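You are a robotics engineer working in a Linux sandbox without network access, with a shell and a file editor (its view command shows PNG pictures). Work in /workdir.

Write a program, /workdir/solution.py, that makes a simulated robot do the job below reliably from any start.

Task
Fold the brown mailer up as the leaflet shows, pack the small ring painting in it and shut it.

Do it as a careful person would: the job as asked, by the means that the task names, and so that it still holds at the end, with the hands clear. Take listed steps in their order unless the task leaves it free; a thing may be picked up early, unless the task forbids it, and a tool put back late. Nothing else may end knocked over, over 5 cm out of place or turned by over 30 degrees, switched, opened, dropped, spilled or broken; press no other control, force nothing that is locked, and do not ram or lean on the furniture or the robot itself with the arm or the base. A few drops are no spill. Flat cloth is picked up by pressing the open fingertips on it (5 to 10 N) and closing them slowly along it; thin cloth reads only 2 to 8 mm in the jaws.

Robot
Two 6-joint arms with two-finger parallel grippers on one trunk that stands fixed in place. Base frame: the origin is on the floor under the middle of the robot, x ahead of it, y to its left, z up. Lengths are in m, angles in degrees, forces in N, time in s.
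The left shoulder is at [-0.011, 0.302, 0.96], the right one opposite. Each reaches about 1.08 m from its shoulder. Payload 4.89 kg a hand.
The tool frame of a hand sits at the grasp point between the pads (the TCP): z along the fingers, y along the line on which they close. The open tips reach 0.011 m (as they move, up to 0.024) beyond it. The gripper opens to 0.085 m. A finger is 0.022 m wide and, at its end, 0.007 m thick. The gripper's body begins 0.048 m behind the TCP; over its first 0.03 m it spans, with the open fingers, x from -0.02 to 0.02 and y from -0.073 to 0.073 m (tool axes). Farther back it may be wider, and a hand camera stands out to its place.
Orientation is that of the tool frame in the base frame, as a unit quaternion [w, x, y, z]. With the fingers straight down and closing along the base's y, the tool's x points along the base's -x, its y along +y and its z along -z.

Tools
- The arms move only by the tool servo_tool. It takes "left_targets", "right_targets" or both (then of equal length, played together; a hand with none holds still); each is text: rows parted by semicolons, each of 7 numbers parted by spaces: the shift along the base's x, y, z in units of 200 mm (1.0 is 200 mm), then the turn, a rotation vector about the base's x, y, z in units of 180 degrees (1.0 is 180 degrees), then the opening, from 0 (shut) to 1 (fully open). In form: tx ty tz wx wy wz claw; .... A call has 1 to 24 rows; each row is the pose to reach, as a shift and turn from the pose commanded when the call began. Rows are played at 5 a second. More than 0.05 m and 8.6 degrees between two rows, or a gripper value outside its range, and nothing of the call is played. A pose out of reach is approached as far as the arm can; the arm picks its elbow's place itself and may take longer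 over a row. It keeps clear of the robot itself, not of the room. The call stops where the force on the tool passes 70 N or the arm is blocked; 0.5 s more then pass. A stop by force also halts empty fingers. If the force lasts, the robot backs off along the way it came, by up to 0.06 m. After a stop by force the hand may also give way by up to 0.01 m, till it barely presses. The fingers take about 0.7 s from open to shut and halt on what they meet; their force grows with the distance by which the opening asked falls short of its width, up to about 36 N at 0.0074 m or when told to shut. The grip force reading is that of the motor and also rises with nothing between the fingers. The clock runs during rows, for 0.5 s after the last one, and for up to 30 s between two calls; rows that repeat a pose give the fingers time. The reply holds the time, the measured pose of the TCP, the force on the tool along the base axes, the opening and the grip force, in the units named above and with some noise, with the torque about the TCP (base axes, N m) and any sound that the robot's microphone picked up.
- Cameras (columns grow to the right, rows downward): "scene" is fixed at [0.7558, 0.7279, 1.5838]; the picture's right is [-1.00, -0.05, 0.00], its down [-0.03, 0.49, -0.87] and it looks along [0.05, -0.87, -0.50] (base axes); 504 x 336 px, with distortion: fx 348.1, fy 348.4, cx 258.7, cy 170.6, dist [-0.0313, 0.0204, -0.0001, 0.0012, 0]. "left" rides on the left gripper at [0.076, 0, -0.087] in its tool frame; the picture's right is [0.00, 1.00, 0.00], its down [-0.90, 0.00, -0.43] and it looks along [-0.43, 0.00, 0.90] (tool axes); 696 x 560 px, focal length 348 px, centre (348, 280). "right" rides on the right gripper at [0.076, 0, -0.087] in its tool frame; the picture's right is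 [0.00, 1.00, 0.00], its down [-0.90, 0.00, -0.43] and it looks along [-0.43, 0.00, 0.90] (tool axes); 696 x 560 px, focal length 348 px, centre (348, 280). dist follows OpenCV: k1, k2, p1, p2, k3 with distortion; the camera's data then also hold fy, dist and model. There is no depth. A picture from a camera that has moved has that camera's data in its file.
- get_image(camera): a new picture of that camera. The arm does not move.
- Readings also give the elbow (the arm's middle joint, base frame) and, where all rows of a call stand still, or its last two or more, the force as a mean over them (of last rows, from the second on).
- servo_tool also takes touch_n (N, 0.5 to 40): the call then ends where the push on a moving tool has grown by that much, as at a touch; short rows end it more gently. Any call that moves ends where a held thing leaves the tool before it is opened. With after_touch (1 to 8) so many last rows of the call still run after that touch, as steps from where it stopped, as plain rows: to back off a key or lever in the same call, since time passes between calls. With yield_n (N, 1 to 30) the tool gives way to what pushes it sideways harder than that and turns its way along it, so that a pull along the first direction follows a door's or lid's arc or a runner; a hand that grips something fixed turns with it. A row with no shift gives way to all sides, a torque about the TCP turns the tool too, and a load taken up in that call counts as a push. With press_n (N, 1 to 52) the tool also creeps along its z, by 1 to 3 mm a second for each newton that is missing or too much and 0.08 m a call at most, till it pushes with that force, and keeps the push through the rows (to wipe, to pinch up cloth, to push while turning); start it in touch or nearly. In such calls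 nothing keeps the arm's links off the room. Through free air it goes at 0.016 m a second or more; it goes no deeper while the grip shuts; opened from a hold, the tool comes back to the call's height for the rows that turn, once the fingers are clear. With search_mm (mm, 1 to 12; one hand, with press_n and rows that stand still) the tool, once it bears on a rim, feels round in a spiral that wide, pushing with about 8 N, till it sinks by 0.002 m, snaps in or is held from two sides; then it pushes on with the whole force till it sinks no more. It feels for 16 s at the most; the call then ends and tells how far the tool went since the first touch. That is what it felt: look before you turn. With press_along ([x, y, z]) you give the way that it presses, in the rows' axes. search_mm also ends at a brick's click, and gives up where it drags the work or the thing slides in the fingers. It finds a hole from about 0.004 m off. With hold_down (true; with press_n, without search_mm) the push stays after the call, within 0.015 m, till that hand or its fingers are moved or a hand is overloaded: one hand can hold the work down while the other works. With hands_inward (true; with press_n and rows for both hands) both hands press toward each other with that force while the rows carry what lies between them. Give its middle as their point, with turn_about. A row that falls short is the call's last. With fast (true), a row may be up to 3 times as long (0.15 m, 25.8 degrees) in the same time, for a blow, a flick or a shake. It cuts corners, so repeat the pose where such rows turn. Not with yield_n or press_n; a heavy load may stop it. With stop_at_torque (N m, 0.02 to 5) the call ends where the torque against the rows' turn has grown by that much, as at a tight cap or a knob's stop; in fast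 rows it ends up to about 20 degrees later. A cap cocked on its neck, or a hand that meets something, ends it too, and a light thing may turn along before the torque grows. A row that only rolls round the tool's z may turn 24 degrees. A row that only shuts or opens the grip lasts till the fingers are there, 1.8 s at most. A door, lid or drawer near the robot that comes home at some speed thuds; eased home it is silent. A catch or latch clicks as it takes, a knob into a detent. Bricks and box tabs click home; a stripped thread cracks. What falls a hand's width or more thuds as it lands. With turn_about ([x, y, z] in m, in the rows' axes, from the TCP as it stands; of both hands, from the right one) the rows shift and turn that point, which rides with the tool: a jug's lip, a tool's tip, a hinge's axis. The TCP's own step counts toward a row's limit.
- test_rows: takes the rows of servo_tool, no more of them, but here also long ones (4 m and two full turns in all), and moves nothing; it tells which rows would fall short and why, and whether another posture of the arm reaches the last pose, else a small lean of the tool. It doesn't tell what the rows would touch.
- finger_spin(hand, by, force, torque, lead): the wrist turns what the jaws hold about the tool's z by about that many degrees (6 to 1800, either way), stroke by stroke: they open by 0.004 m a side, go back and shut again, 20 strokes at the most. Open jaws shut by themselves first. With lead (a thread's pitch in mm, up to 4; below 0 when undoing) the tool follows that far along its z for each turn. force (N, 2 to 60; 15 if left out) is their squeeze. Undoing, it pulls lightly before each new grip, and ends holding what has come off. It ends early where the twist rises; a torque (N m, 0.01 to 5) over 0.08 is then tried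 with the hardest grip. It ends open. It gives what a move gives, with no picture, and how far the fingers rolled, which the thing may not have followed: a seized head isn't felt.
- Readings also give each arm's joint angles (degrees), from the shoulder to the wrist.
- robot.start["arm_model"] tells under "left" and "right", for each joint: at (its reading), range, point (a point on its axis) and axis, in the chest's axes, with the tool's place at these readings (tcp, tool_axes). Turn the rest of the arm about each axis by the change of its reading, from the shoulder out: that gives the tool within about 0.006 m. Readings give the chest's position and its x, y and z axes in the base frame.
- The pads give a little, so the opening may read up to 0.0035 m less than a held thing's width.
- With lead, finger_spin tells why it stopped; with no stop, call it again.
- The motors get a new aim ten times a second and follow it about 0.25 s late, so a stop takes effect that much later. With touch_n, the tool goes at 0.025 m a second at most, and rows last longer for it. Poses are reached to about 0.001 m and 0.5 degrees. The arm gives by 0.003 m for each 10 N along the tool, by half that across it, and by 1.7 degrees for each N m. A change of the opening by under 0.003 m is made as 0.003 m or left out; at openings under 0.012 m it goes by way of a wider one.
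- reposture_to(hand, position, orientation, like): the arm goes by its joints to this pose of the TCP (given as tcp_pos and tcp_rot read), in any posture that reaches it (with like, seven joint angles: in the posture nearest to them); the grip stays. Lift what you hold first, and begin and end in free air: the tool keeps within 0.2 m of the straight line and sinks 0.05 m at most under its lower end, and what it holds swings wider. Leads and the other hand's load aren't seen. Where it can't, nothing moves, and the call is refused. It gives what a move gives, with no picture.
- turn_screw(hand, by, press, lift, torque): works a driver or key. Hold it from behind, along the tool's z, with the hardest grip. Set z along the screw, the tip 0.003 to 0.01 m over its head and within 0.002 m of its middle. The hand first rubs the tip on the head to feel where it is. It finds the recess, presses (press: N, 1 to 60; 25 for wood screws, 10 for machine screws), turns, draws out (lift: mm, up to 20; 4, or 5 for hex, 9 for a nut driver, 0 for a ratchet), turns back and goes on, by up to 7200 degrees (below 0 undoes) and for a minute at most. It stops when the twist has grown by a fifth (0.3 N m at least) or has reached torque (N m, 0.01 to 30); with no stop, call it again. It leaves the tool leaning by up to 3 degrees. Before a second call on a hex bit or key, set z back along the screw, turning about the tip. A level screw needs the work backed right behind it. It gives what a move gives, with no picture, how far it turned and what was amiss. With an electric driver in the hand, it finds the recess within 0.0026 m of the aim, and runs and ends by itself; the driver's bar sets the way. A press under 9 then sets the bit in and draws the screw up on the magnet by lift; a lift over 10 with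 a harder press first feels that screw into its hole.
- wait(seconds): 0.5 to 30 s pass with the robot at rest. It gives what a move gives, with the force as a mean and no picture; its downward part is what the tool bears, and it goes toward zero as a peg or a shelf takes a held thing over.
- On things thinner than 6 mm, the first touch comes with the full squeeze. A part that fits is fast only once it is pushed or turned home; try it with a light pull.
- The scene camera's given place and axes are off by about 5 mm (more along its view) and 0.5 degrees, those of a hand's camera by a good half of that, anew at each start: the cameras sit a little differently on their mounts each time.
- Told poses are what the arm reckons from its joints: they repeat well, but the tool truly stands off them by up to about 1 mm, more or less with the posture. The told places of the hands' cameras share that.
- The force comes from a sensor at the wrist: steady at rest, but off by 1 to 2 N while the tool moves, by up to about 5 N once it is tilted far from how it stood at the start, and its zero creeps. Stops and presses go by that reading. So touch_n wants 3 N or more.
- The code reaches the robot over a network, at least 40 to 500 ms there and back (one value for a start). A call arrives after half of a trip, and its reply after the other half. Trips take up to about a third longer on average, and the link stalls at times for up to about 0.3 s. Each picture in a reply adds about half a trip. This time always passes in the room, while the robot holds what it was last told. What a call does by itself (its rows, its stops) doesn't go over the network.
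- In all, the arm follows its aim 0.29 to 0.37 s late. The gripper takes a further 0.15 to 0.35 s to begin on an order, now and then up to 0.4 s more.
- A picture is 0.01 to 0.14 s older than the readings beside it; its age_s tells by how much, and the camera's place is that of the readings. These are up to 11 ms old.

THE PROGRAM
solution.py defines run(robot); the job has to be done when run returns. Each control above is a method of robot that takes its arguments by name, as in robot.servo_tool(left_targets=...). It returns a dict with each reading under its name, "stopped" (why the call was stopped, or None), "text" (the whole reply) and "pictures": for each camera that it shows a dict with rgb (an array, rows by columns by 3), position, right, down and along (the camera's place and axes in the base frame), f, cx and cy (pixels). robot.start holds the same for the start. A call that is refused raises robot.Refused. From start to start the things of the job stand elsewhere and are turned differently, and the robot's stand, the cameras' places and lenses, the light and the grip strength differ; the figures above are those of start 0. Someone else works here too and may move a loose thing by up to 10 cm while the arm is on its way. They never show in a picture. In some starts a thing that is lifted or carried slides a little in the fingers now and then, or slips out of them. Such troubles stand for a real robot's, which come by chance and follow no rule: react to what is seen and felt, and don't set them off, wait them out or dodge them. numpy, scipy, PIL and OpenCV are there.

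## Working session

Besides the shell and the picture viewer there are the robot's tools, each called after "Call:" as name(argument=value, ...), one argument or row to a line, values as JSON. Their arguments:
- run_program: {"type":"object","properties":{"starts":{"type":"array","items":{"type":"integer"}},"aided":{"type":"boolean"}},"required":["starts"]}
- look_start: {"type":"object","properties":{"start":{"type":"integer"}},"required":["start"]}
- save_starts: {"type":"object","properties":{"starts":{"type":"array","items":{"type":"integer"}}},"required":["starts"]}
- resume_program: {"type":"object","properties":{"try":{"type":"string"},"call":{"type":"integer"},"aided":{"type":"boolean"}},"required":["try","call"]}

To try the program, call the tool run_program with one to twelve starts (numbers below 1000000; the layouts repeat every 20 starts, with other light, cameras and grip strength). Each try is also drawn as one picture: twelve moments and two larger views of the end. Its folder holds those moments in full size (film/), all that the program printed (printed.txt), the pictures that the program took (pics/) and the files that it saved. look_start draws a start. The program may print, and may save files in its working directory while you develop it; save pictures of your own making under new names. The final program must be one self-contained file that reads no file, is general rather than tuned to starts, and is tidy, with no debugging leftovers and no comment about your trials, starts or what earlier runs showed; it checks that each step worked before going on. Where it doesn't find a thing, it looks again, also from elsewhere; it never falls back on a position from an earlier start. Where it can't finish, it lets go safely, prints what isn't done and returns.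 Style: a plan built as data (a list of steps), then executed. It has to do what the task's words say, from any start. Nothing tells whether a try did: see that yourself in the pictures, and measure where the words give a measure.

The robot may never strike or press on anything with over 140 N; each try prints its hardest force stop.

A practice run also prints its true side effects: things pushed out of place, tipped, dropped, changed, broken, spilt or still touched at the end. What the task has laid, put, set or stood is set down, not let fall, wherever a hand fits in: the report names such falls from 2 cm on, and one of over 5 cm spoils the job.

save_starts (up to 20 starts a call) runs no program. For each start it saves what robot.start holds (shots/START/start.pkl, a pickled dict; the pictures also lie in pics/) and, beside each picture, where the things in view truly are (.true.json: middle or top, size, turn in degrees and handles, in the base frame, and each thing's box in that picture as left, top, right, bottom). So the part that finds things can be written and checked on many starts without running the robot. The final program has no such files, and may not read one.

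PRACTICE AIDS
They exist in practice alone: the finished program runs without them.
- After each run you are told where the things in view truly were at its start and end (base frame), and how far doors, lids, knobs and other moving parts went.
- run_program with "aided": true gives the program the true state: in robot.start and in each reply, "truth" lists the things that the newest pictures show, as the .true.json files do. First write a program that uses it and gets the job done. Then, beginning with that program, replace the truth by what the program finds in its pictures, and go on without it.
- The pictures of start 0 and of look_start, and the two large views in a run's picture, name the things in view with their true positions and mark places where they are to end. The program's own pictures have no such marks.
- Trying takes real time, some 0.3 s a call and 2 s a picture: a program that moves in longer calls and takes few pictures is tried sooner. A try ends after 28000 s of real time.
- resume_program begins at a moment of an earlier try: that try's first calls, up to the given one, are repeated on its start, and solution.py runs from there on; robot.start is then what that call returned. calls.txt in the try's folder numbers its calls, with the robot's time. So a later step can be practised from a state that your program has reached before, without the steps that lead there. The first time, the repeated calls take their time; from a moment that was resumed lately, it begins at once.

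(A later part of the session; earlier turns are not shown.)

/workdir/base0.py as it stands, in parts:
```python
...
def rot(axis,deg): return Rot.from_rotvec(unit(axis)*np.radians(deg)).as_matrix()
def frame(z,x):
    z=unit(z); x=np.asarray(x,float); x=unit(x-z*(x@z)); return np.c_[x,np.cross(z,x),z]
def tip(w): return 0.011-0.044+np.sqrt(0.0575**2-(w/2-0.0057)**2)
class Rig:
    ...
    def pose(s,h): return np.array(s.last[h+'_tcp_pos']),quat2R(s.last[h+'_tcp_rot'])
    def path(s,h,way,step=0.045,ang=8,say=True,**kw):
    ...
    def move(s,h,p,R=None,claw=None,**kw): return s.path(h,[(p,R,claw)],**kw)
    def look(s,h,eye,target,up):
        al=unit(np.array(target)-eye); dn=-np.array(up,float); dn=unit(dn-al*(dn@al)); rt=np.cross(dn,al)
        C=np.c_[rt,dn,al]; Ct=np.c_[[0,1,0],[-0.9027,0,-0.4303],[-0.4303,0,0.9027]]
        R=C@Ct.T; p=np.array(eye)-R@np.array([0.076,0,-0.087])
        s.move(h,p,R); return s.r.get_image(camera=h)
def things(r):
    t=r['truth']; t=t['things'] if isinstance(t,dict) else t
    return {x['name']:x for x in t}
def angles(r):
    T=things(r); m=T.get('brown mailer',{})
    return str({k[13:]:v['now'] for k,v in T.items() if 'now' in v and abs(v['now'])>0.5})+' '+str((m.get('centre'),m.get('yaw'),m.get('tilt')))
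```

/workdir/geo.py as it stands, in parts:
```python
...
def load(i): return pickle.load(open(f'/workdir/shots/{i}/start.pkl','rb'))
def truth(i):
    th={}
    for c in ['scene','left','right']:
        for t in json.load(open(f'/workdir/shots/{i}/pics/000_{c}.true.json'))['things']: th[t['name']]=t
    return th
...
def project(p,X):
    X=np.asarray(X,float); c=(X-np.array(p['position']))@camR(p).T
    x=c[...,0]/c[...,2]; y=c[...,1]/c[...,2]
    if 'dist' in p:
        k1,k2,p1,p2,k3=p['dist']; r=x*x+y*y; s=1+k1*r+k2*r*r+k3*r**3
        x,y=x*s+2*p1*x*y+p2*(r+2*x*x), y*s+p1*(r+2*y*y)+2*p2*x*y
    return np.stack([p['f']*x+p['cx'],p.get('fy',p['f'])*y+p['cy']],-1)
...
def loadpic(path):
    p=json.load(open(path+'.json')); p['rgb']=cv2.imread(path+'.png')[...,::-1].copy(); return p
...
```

View /workdir/v/a.png

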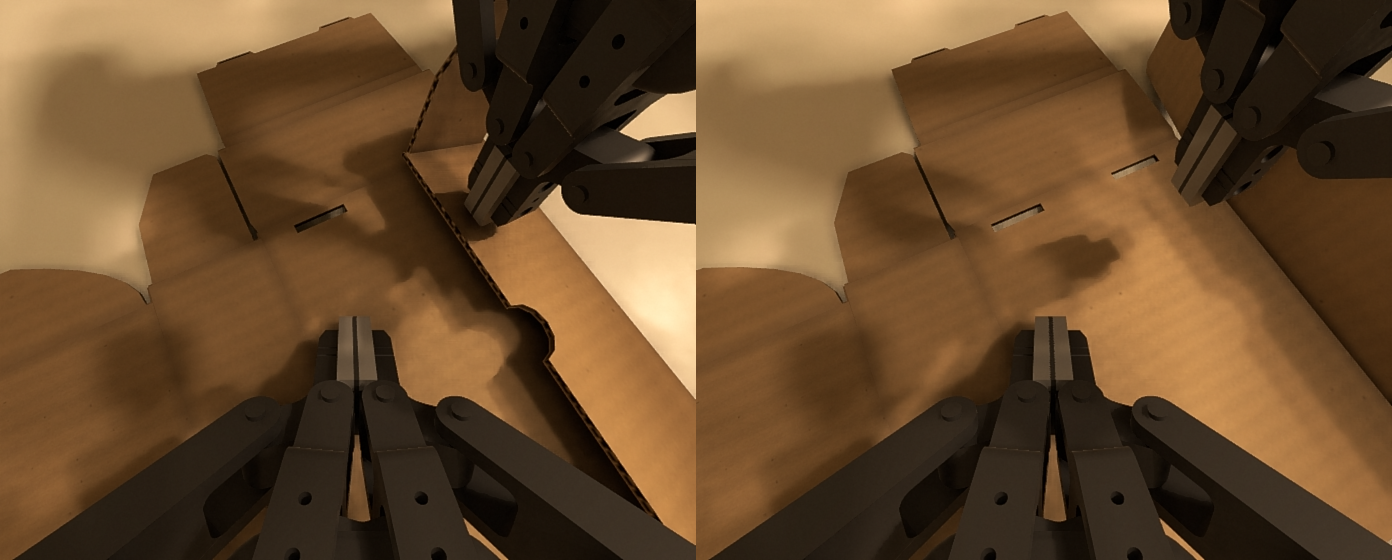

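```bash
cd /workdir; cat > edge0.py <<'EOF'
from geo import *
from scipy.ndimage import map_coordinates, gaussian_filter
out={}
ims=[]
for i in range(20):
    d=load(i); th=truth(i); m=np.array(th['brown mailer']['centre'][:2])
    best=None
    p=d['pictures']['right']; g=gaussian_filter(np.log(p['rgb'].astype(float).mean(2)+10),1)
    ps=d['pictures']['scene']; gs=gaussian_filter(np.log(ps['rgb'].astype(float).mean(2)+10),0.7)
    for a in np.arange(-60,15,0.5):
        n=np.array([np.cos(np.radians(a)),np.sin(np.radians(a))]); t=np.array([-n[1],n[0]])
        off=np.arange(-0.4,0.0,0.002); s=np.arange(-0.5,0.5,0.01)
        P=m+off[:,None,None]*n+s[None,:,None]*t; P=np.concatenate([P,np.full(P.shape[:2]+(1,),0.911)],-1)
        uv=project(ps,P); v=map_coordinates(gs,[uv[...,1],uv[...,0]],order=1,cval=np.nan)
        dv=np.nan_to_num(np.clip(v[4:]-v[:-4],-0.4,0.4)).mean(1)
        k=dv.argmax()
        if best is None or dv[k]>best[0]: best=(dv[k],a,n@m+off[k+2],n,t)
    _,a,c,n,t=best
    L=np.array([0.06,0.42]);R=np.array([0.06,-0.42]); pa=np.array(th['small ring painting']['centre'][:2])
    cl=th.get('grey wiping cloth')
    f=lambda x:np.round([t@(x-L),n@x-c],3)
    print(i,'ang',a,'dL %.3f dR %.3f aR %.2f'%(c-n@L,c-n@R,t@(R-L)),'mailer',f(m),round((th['brown mailer']['yaw']+90-a+180)%360-180),'paint',f(pa),'cloth',f(np.array(cl['centre'][:2])) if cl else None)
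    out[i]=(a,c)
json.dump(out,open('edges.json','w'))
EOF
python3 edge0.py
```

```text
0 ang -45.5 dL 0.801 dR 0.202 aR -0.59 mailer [0.081 0.248] -114 paint [0.331 0.215] cloth None
1 ang -45.0 dL 0.819 dR 0.225 aR -0.59 mailer [-0.045  0.202] -26 paint [0.235 0.148] cloth None
2 ang -45.5 dL 0.802 dR 0.203 aR -0.59 mailer [-0.017  0.192] 4 paint [0.324 0.195] cloth None
3 ang -45.0 dL 0.803 dR 0.209 aR -0.59 mailer [-0.1    0.152] -14 paint [0.294 0.158] cloth None
4 ang -45.0 dL 0.808 dR 0.214 aR -0.59 mailer [-0.064  0.264] 89 paint [0.339 0.151] cloth [-0.537  0.278]
5 ang -45.0 dL 0.802 dR 0.208 aR -0.59 mailer [-0.001  0.204] -15 paint [0.26  0.131] cloth [-0.588  0.284]
6 ang -45.5 dL 0.800 dR 0.201 aR -0.59 mailer [-0.009  0.232] 52 paint [0.348 0.157] cloth [-0.428  0.289]
7 ang -45.5 dL 0.815 dR 0.216 aR -0.59 mailer [-0.001  0.212] -2 paint [0.297 0.108] cloth None
8 ang -45.0 dL 0.823 dR 0.229 aR -0.59 mailer [0.103 0.154] -108 paint [0.362 0.152] cloth [-0.438  0.264]
9 ang -0.5 dL 0.519 dR 0.511 aR -0.84 mailer [-0.415  0.17 ] 34 paint [-0.069  0.234] cloth None
10 ang -45.0 dL 0.856 dR 0.262 aR -0.59 mailer [-0.067  0.296] -90 paint [0.342 0.14 ] cloth [-0.537  0.28 ]
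11 ang -45.0 dL 0.812 dR 0.218 aR -0.59 mailer [-0.054  0.184] -68 paint [0.332 0.203] cloth [-0.537  0.275]
12 ang -45.0 dL 0.822 dR 0.228 aR -0.59 mailer [-0.051  0.192] -2 paint [0.214 0.138] cloth None
13 ang -45.0 dL 0.816 dR 0.222 aR -0.59 mailer [0.068 0.232] -128 paint [0.366 0.216] cloth None
14 ang -45.0 dL 0.815 dR 0.221 aR -0.59 mailer [-0.075  0.158] -2 paint [0.247 0.198] cloth None
15 ang -45.0 dL 0.824 dR 0.230 aR -0.59 mailer [-0.088  0.172] -80 paint [0.258 0.18 ] cloth None
16 ang -45.0 dL 0.794 dR 0.200 aR -0.59 mailer [-0.088  0.234] 0 paint [0.345 0.146] cloth [-0.588  0.291]
17 ang -45.0 dL 0.808 dR 0.214 aR -0.59 mailer [0.052 0.116] -7 paint [0.382 0.138] cloth None
18 ang -45.5 dL 0.799 dR 0.200 aR -0.59 mailer [-0.067  0.172] -34 paint [0.252 0.167] cloth None
19 ang -45.0 dL 0.809 dR 0.215 aR -0.59 mailer [-0.091  0.172] 53 paint [0.261 0.183] cloth None
```

```bash
cd /workdir; cat base0.py > solution.py; cat >> solution.py <<'EOF'
def boxpose(r):
    T=things(r); m=T['brown mailer']; return np.array([*m['centre'][:2],0.911]),m['yaw']
def run(robot):
    import os
    print(os.getcwd(), os.listdir('.'), os.path.exists('/workdir/edges.json'))
    g=Rig(robot)
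    C,yaw=boxpose(robot.start)
    a=np.radians(yaw); U=np.array([np.cos(a),np.sin(a),0]); V=np.cross(Z,U)
    B=lambda u,v,z: C+(u*U+v*V+z*Z)/1000
    # pictures of the right gripper
    for nm,x in (('a',[0,-1,0]),('b',[-1,0,0])):
        g.move('right',[0.45,-0.27,1.15],frame(-Z,x),0 if nm=='a' else 0,say=False)
        g.move('left',[0.45,0.0,1.25],frame([0.0,-0.9,-0.43],[0,0,-1.0]) if 0 else frame([0,-1,0.1],[0,0,1.0])@np.eye(3),1,say=True) if 0 else None
        if nm=='a': g.look('left',np.array([0.40,0.08,1.27]),[0.45,-0.27,1.17],[0,0,-1])
        else: robot.get_image(camera='left')
        print(g.pose('right'))
        g.move('right',[0.45,-0.27,1.15],None,1,say=False); robot.wait(seconds=1); robot.get_image(camera='left')
    R=frame(-Z,-V)
    g.move('right',B(0,0,100),R,1)
    g.move('right',B(0,0,20),R,1)
    g.move('right',B(0,0,5),R,1,touch_n=3)
    robot.get_image(camera='right')
    for N in (10,):
        p,R=g.cmd['right']; r=g.path('right',[(p,R,1)]*3,press_n=N); print(angles(r))
        p,R=g.cmd['right']; r=g.path('right',[(p-0.05*U,R,1)],step=0.01,press_n=N); print(angles(r),p-0.05*U,r['right_wrist_torque'])
        p,R=g.cmd['right']; r=g.path('right',[(p,rot(Z,-30)@R,1)],ang=4,press_n=N); print(angles(r),r['right_wrist_torque'])
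    for N in (3,20):
        p,R=g.cmd['right']; r=g.path('right',[(p,R,1)]*5,press_n=N); print(angles(r))
        p,R=g.cmd['right']; r=g.path('right',[(p,rot(Z,-30)@R,1)],ang=4,press_n=N); print(angles(r),r['right_wrist_torque'])
    p,R=g.cmd['right']; g.move('right',p+0.05*Z)
EOF
```

```text
(no output)
```

Call:
run_program(
  starts=[2],
  aided=true,
)

```text
start 2: the program ran to its end; ended at 41 s after 23 calls; force stops 0; side effects: none; picture: runs/008_start2/film.png
truly, at the start (base frame, m): brown mailer middle [0.745, -0.301, 0.913], turned -132.0 degrees; small ring painting middle [0.99, -0.064, 0.967], turned -8.0 degrees; brown mailer inside top [0.748, -0.304, 0.914], turned -132.0 degrees; brown mailer right front ear middle [0.602, -0.329, 0.913], turned to -0.0 degrees (shut 90.0, open 0.0); brown mailer right inner wall middle [0.625, -0.434, 0.913], turned to 0.0 degrees (shut 90.0, open 0.0); brown mailer right wall top middle [0.645, -0.412, 0.913], turned to -0.0 degrees (shut 90.0, open 0.0); brown mailer right outer wall middle [0.665, -0.39, 0.913], turned to -0.0 degrees (shut 90.0, open 0.0)
truly, at the end (base frame, m): brown mailer middle [0.762, -0.282, 0.912], turned -136.0 degrees; small ring painting middle [0.99, -0.064, 0.967], turned -8.0 degrees; brown mailer inside top [0.765, -0.285, 0.914], turned -136.0 degrees; brown mailer front wall middle [0.701, -0.219, 0.913], turned to 0.0 degrees (shut 90.0, open 0.0); brown mailer back wall middle [0.823, -0.345, 0.913], turned to 0.0 degrees (shut 90.0, open 0.0); brown mailer left outer wall middle [0.848, -0.198, 0.913], turned to 0.0 degrees (shut 90.0, open 0.0); brown mailer left wall top middle [0.869, -0.177, 0.913], turned to -0.0 degrees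 (shut 90.0, open 0.0); brown mailer left front ear middle [0.786, -0.138, 0.913], turned to 0.0 degrees (shut 90.0, open 0.0); brown mailer left back ear middle [0.906, -0.262, 0.913], turned to 0.0 degrees (shut 90.0, open 0.0); brown mailer right outer wall middle [0.676, -0.365, 0.913], turned to 0.0 degrees (shut 90.0, open 0.0); brown mailer left inner wall middle [0.891, -0.157, 0.913], turned to -0.0 degrees (shut 90.0, open 0.0); brown mailer right front ear middle [0.618, -0.301, 0.913], turned to 0.0 degrees (shut 90.0, open 0.0); brown mailer right back ear middle [0.738, -0.425, 0.913], turned to 0.0 degrees (shut 90.0, open 0.0); brown mailer right wall top middle [0.654, -0.386, 0.913], turned to -0.0 degrees (shut 90.0, open 0.0); brown mailer lid middle [0.884, -0.407, 0.913], turned to -0.0 degrees (shut 90.0, open 0.0); brown mailer left lid wing middle [0.958, -0.337, 0.913], turned to 0.0 degrees (shut 90.0, open 0.0)
truly, parts that move: brown mailer right front ear turns from 90 (shut) to 0 (open) degrees: -0 at the start, -0 to -0 on the way, 0 at the end; brown mailer right inner wall turns from 90 (shut) to 0 (open) degrees: 0 at the start, 0 to 0 on the way, -0 at the end; brown mailer right wall top turns from 90 (shut) to 0 (open) degrees: -0 at the start, -0 to -0 on the way, -0 at the end; brown mailer right outer wall turns from 90 (shut) to 0 (open) degrees: -0 at the start, -0 to -0 on the way, 0 at the end; brown mailer front wall turns from 90 (shut) to 0 (open) degrees: -0 at the start, -0 to -0 on the way, 0 at the end; brown mailer left front ear turns from 90 (shut) to 0 (open) degrees: -0 at the start, -0 to -0 on the way, 0 at the end; brown mailer right back ear turns from 90 (shut) to 0 (open) degrees: -0 at the start, -0 to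 -0 on the way, 0 at the end; brown mailer back wall turns from 90 (shut) to 0 (open) degrees: -0.1 at the start, -0.1 to -0 on the way, 0 at the end
/workdir/runs/008_start2 ['.link', 'solution.py', 'printed.txt', 'pics'] True
left err [-0.3 -0.1  0.2] 0.2 F [-1.8, 0.1, -0.6] None t 6.5 [21.5, -9.7, 0.0, 99.5, 119.3, 49.1, -49.3] 
(array([ 0.4497, -0.2704,  1.1499]), array([[-0.0057, -1.    , -0.0028],
       [-1.    ,  0.0057,  0.0028],
       [-0.0028,  0.0028, -1.    ]]))
(array([ 0.4497, -0.2704,  1.15  ]), array([[-1.   , -0.002,  0.004],
       [-0.002,  1.   ,  0.002],
       [-0.004,  0.002, -1.   ]]))
right err [ 0.6 -0.3 -0.2] 0.1 F [-0.1, -0.7, 0.2] None t 21.3 [-1.3, 28.0, 0.0, 74.1, 102.1, 90.0, 40.8] 
right err [ 0.3 -0.2  0.2] 0.1 F [0.3, -0.4, 0.1] None t 22.6 [-1.3, 31.2, 0.0, 81.4, 112.7, 90.0, 40.8] 
right err [-0.2 -0.4  8.7] 0.1 F [-0.3, 0.1, 1.3] stopped in row 1 (right hand): the force on the tool changed by as much as was asked; the commanded pose now lies on the row's line, as far along as the tool got t 24.1 [-1.3, 31.5, 0.0, 81.9, 113.5, 90.0, 40.8] 
right err [ 0.   0.  -0.3] 0.1 F [-1.8, -0.1, 10.4] None t 26.0 [-1.2, 31.5, 0.0, 82.0, 113.7, 90.1, 40.9] 
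{} ([0.745, -0.301, 0.912], -132.0, 0)
right err [-0.6 -0.8 -0.2] 0.5 F [-1.4, -3.7, 6.6] None t 28.1 [1.8, 36.9, 0.0, 73.1, 109.7, 90.4, 43.9] 
{} ([0.763, -0.283, 0.912], -135.0, 0) [ 0.7783 -0.2642  0.9244] [-0.05, 0.14, 0.05]
right err [ 1.   0.7 -0.6] 0.8 F [-0.1, -2.6, 9.5] None t 30.6 [1.8, 37.0, 0.0, 72.9, 109.7, 90.3, 73.3] 
{} ([0.762, -0.282, 0.912], -136.0, 0) [0.01, 0.17, 0.27]
right err [0.1 0.4 0.5] 0.4 F [0.0, 0.0, 4.3] None t 32.5 [1.8, 36.9, 0.0, 73.0, 109.8, 90.2, 73.7] 
{} ([0.762, -0.282, 0.912], -136.0, 0)
right err [-0.6  0.1  0.4] 0.3 F [-0.2, -0.8, 2.4] None t 35.1 [1.8, 36.8, 0.0, 73.2, 109.9, 90.0, 103.7] 
{} ([0.762, -0.282, 0.912], -136.0, 0) [0.09, -0.01, 0.09]
right err [ 0.1  0.  -0.4] 0.0 F [-3.0, -1.3, 19.7] None t 37.0 [1.7, 36.9, 0.0, 73.2, 110.1, 90.0, 103.7] 
{} ([0.762, -0.282, 0.912], -136.0, 0)
right err [ 0.7 -0.8 -2.3] 0.7 F [-0.7, -3.2, 18.5] None t 39.5 [1.7, 37.0, 0.0, 73.4, 110.5, 90.0, 133.0] 
{} ([0.762, -0.282, 0.912], -136.0, 0) [0.18, 0.03, 0.49]
right err [ -0.7   0.8 -10. ] 0.7 F [0.1, -0.2, -0.8] None t 40.9 [1.8, 35.2, 0.0, 70.1, 105.2, 90.0, 133.8]
```

```bash
cd /workdir; python3 -c "
import cv2,numpy as np,glob
f=sorted(glob.glob('runs/008_start2/pics/*left.png'))[1:]
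print(f)
ims=[cv2.imread(x) for x in f]
cv2.imwrite('v/a.png',np.vstack([np.hstack(ims[:2]),np.hstack(ims[2:4])]))
"; cat runs/008_start2/calls.txt | tail -12
```

```text
['runs/008_start2/pics/004_left.png', 'runs/008_start2/pics/007_left.png', 'runs/008_start2/pics/010_left.png', 'runs/008_start2/pics/013_left.png']
12 21.3 s servo_tool
13 22.6 s servo_tool
14 24.1 s servo_tool
15 24.4 s get_image
16 26.0 s servo_tool
17 28.1 s servo_tool
18 30.6 s servo_tool
19 32.5 s servo_tool
20 35.1 s servo_tool
21 37.0 s servo_tool
22 39.5 s servo_tool
23 40.9 s servo_tool
```

View /workdir/v/a.png

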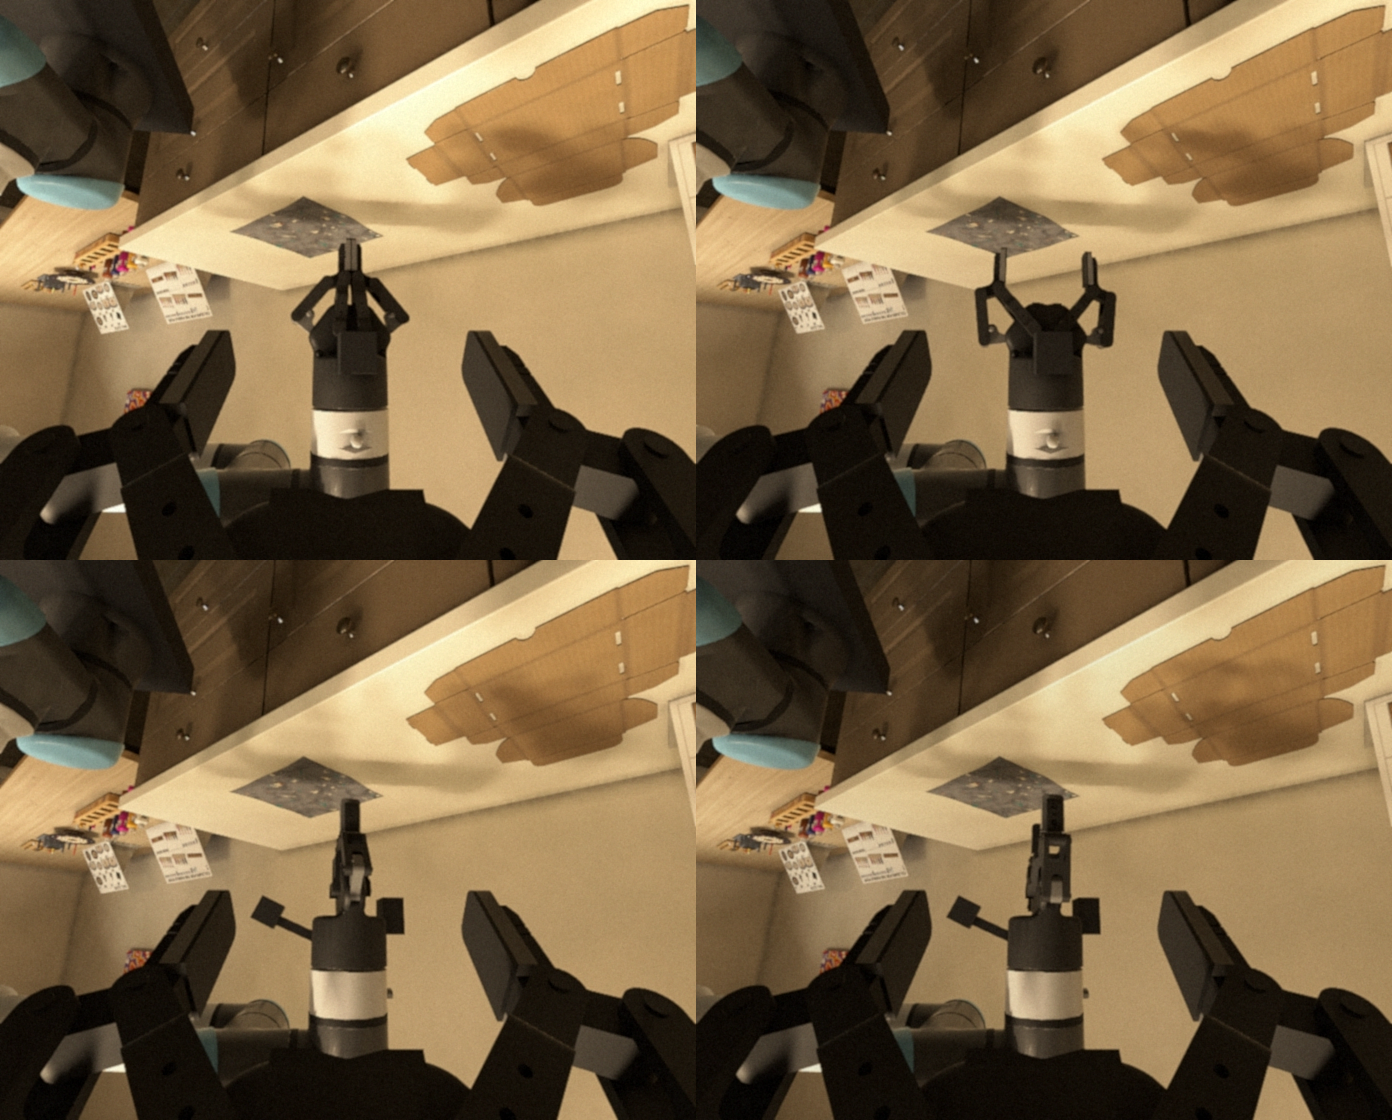

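```bash
cd /workdir; python3 -c "
from geo import *
out=[]
for n,ax in (('004',[1,0,0]),('007',[1,0,0]),('010',[-1,0,0]),('013',[-1,0,0])):
    p=loadpic(f'runs/008_start2/pics/{n}_left'); res=0.0004
    hs=np.arange(-0.11,0.11,res); zs=np.arange(0.04,-0.26,-res)
    P=np.array([0.4497,-0.2704,1.15])+hs[None,:,None]*np.array(ax)+zs[:,None,None]*np.array([0,0,-1])
    uv=project(p,P).astype(np.float32); o=cv2.remap(p['rgb'],uv[...,0],uv[...,1],cv2.INTER_CUBIC)[...,::-1]
    o=(255*(o/255.)**0.55).astype(np.uint8).copy()
    for h in np.arange(-0.1,0.101,0.02):
        x=int((h+0.11)/res); cv2.line(o,(x,0),(x,750),(255,100,0),1); cv2.putText(o,'%d'%round(h*1000),(x-12,12),0,0.4,(0,0,255),1)
    for z in np.arange(0.02,-0.26,-0.02):
        y=int((0.04-z)/res); cv2.line(o,(0,y),(550,y),(255,100,0),1); cv2.putText(o,'%d'%round(z*1000),(2,y-2),0,0.4,(0,0,255),1)
    out.append(o)
cv2.imwrite('v/a.png',np.vstack([np.hstack(out[:2]),np.hstack(out[2:])]))
"
```

```text
(no output)
```

View /workdir/v/a.png

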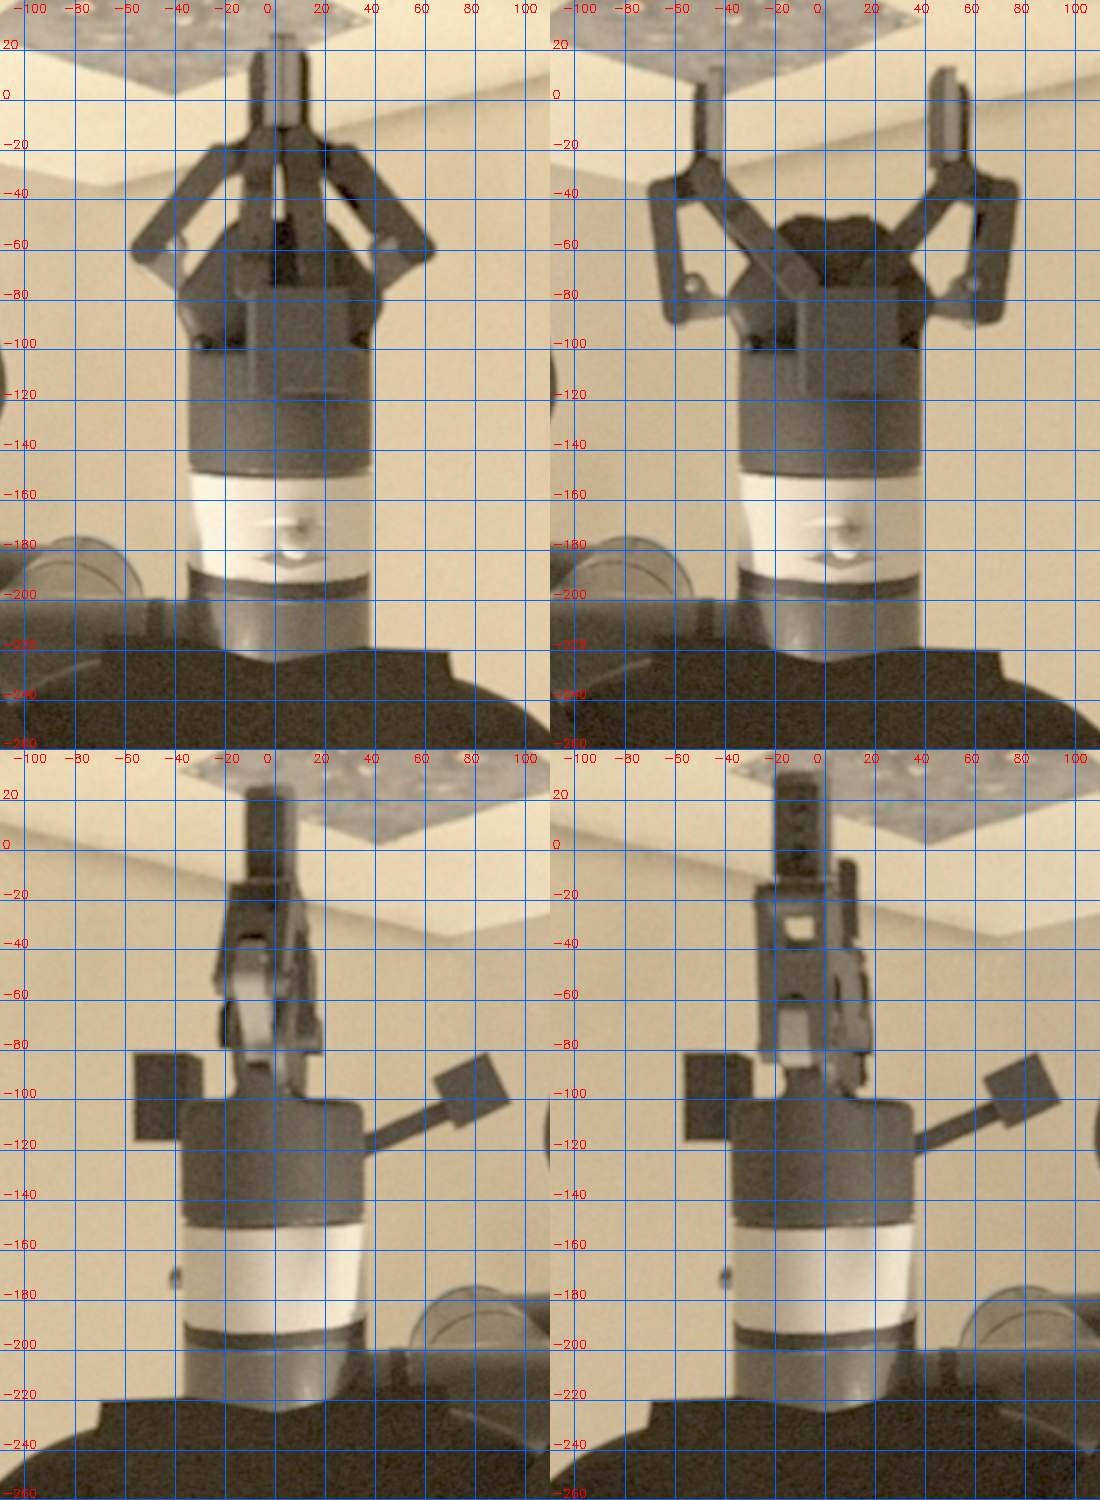

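```bash
cd /workdir; cat >> base0.py <<'EOF'
def boxpose(r):
    "least squares over the base and the hinges that ride on it"
    T=things(r); ref={'brown mailer':('centre',0,0),'brown mailer back wall':('pivot',0,61.5),'brown mailer front wall':('pivot',0,-61.5),'brown mailer left outer wall':('pivot',-93.2,0),'brown mailer right outer wall':('pivot',93.2,0)}
    A=[];Bq=[]
    for k,(f,u,v) in ref.items():
        if k in T: A.append([u/1000,v/1000]); Bq.append(T[k][f][:2])
    yaw=np.radians(T['brown mailer']['yaw']); A=np.array(A);Bq=np.array(Bq)
    R=np.array([[np.cos(yaw),-np.sin(yaw)],[np.sin(yaw),np.cos(yaw)]])
    if len(A)>=4:
        a=A-A.mean(0); b=Bq-Bq.mean(0); y2=np.arctan2((a[:,0]*b[:,1]-a[:,1]*b[:,0]).sum(),(a*b).sum()); yaw=yaw+0.5*((y2-yaw+np.pi)%(2*np.pi)-np.pi)
        R=np.array([[np.cos(yaw),-np.sin(yaw)],[np.sin(yaw),np.cos(yaw)]])
    c=(Bq-A@R.T).mean(0); U=np.array([np.cos(yaw),np.sin(yaw),0]); V=np.cross(Z,U); C=np.array([*c,0.911])
    return C,U,V,(lambda u,v,z: C+(u*U+v*V+z*Z)/1000)
EOF
cat base0.py > solution.py; cat >> solution.py <<'EOF'
def run(robot):
    g=Rig(robot)
    r=robot.get_image(camera='right')
    C,U,V,B=boxpose(r); print(angles(r))
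    def rep(r): print('   ',angles(r),r['right_ft_force'],r['right_wrist_torque'],r['right_tcp_pos'])
    p,R=g.cmd['right']; p=p-0.004*Z; rep(g.path('right',[(p,R,1)]*2,say=False))
    for st in (0.002,0.005,0.02):
        p,R=g.cmd['right']; rep(g.path('right',[(p+0.03*U,R,1)],step=st,say=False))
        p,R=g.cmd['right']; rep(g.path('right',[(p-0.03*U,R,1)],step=st,say=False))
    p,R=g.cmd['right']; r=g.move('right',p+0.04*Z,say=False)
    C,U,V,B=boxpose(r)
    # outer wall, turning
    R=frame(-Z,-U)
    g.move('right',B(120,0,50),R,1,say=False); g.move('right',B(120,0,18),R,1,say=False); g.move('right',B(120,0,5),R,1,touch_n=3,say=False)
    p,R=g.cmd['right']; p=p-0.003*Z; rep(g.path('right',[(p,R,1)]*2,say=False))
    rep(g.path('right',[(p,rot(Z,15)@R,1)],ang=2,say=False))
    r=g.move('right',p+0.04*Z,say=False)
    C,U,V,B=boxpose(r)
    # slots
    R=frame(-Z+U,-U); w=0.058
    low=tip(w)*R[:,2]+0.011*R[:,0]*np.sign(-R[2,0])
    for u in (75,85,87,89):
        g.move('right',B(u,0,20)-low,R,w/0.085,say=False); g.move('right',B(u,0,6)-low,R,say=False)
        g.move('right',B(u,0,-3)-low,R,touch_n=4,say=False); print(u,(g.pose('right')[0]+low-C)[2]*1000)
        if u==87: robot.get_image(camera='right')
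        g.move('right',g.cmd['right'][0]+0.01*Z,say=False)
    p,R=g.cmd['right']; g.move('right',p+0.05*Z)
EOF
```

```text
(no output)
```

Call:
resume_program(
  try="008_start2",
  call=14,
  aided=true,
)

```text
start 2: the program ran to its end; ended at 74 s after 33 calls; force stops 0; side effects: none; picture: runs/009_start2/film.png
truly, at the start (base frame, m): brown mailer middle [0.745, -0.301, 0.913], turned -132.0 degrees; small ring painting middle [0.99, -0.064, 0.967], turned -8.0 degrees; brown mailer inside top [0.748, -0.304, 0.914], turned -132.0 degrees; brown mailer right front ear middle [0.602, -0.329, 0.913], turned to -0.0 degrees (shut 90.0, open 0.0); brown mailer right inner wall middle [0.625, -0.434, 0.913], turned to 0.0 degrees (shut 90.0, open 0.0); brown mailer right wall top middle [0.645, -0.412, 0.913], turned to -0.0 degrees (shut 90.0, open 0.0); brown mailer right outer wall middle [0.665, -0.39, 0.913], turned to -0.0 degrees (shut 90.0, open 0.0)
truly, at the end (base frame, m): brown mailer middle [0.743, -0.306, 0.913], turned -132.0 degrees; small ring painting middle [0.99, -0.064, 0.967], turned -8.0 degrees; brown mailer inside top [0.746, -0.309, 0.914], turned -132.0 degrees; brown mailer right outer wall middle [0.663, -0.396, 0.913], turned to 0.0 degrees (shut 90.0, open 0.0); brown mailer right wall top middle [0.643, -0.418, 0.913], turned to 0.1 degrees (shut 90.0, open 0.0); brown mailer right front ear middle [0.6, -0.336, 0.913], turned to 0.0 degrees (shut 90.0, open 0.0); brown mailer right back ear middle [0.73, -0.451, 0.913], turned to 0.0 degrees (shut 90.0, open 0.0); brown mailer right inner wall middle [0.624, -0.44, 0.913], turned to -0.0 degrees (shut 90.0, open 0.0); brown mailer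 front wall middle [0.677, -0.248, 0.913], turned to 0.1 degrees (shut 90.0, open 0.0); brown mailer back wall middle [0.809, -0.365, 0.912], turned to -0.0 degrees (shut 90.0, open 0.0); brown mailer right lid wing middle [0.807, -0.499, 0.913], turned to 0.0 degrees (shut 90.0, open 0.0); brown mailer lid middle [0.873, -0.422, 0.912], turned to 0.0 degrees (shut 90.0, open 0.0); brown mailer left inner wall middle [0.862, -0.172, 0.913], turned to -0.0 degrees (shut 90.0, open 0.0); side cupboard drawer middle [0.6, -0.513, 0.753], slid to 0.0 (shut 0.0, open 0.4); picture holder middle [0.99, -0.064, 0.928], turned -8.0 degrees
truly, parts that move: brown mailer right front ear turns from 90 (shut) to 0 (open) degrees: -0 at the start, -0 to -0 on the way, 0 at the end; brown mailer right inner wall turns from 90 (shut) to 0 (open) degrees: 0 at the start, 0 to 0 on the way, -0 at the end; brown mailer right wall top turns from 90 (shut) to 0 (open) degrees: -0 at the start, -0 to 0.1 on the way, 0.1 at the end; brown mailer right outer wall turns from 90 (shut) to 0 (open) degrees: -0 at the start, -0 to -0 on the way, 0 at the end; brown mailer front wall turns from 90 (shut) to 0 (open) degrees: -0 at the start, -0 to 0.1 on the way, 0.1 at the end; brown mailer left front ear turns from 90 (shut) to 0 (open) degrees: -0 at the start, -0 to -0 on the way, 0 at the end; brown mailer right back ear turns from 90 (shut) to 0 (open) degrees: -0 at the start, -0 to -0 on the way, 0 at the end; brown mailer back wall turns from 90 (shut) to 0 (open) degrees: -0.1 at the start, -0.1 to -0 on the way, -0 at the end
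{} ([0.745, -0.301, 0.912], -132.0, 0)
    {} ([0.745, -0.301, 0.912], -132.0, 0) [-1.3, -0.1, 8.0] [-0.03, 0.06, 0.0] [0.7448, -0.3012, 0.9245]
    {} ([0.731, -0.317, 0.912], -132.0, 0) [1.9, 1.1, 7.2] [0.21, -0.16, -0.01] [0.726, -0.3226, 0.9238]
    {} ([0.745, -0.303, 0.912], -132.0, 0) [-2.6, -2.3, 7.3] [-0.11, 0.14, -0.02] [0.7449, -0.3024, 0.9241]
    {} ([0.732, -0.317, 0.912], -131.0, 0) [1.5, 1.5, 7.2] [0.17, 0.01, -0.02] [0.7261, -0.3222, 0.9243]
    {} ([0.745, -0.304, 0.912], -132.0, 0) [-1.8, -2.3, 7.9] [-0.14, 0.17, -0.04] [0.7443, -0.3019, 0.9242]
    {} ([0.736, -0.314, 0.912], -131.0, 0) [2.0, 1.9, 5.4] [0.17, -0.06, 0.0] [0.726, -0.3221, 0.924]
    {} ([0.744, -0.306, 0.912], -132.0, 0) [-2.6, -4.0, 6.9] [-0.05, 0.12, 0.01] [0.7441, -0.3018, 0.9244]
    {} ([0.744, -0.306, 0.912], -132.0, 0) [-1.2, -0.8, 6.1] [0.13, 0.04, 0.0] [0.664, -0.3953, 0.9246]
    {} ([0.743, -0.306, 0.912], -132.0, 0) [-0.6, -0.1, 6.2] [0.08, 0.08, -0.18] [0.6641, -0.3948, 0.9247]
75 2.585392781943585
85 2.385392781943607
87 0.18539278194351638
89 2.285392781943507
right err [ 0.2  0.3 -0.1] 0.0 F [1.8, -1.3, -0.7] None t 74.1 [3.5, 41.4, 0.0, 56.6, 62.6, 119.9, 145.2]
```

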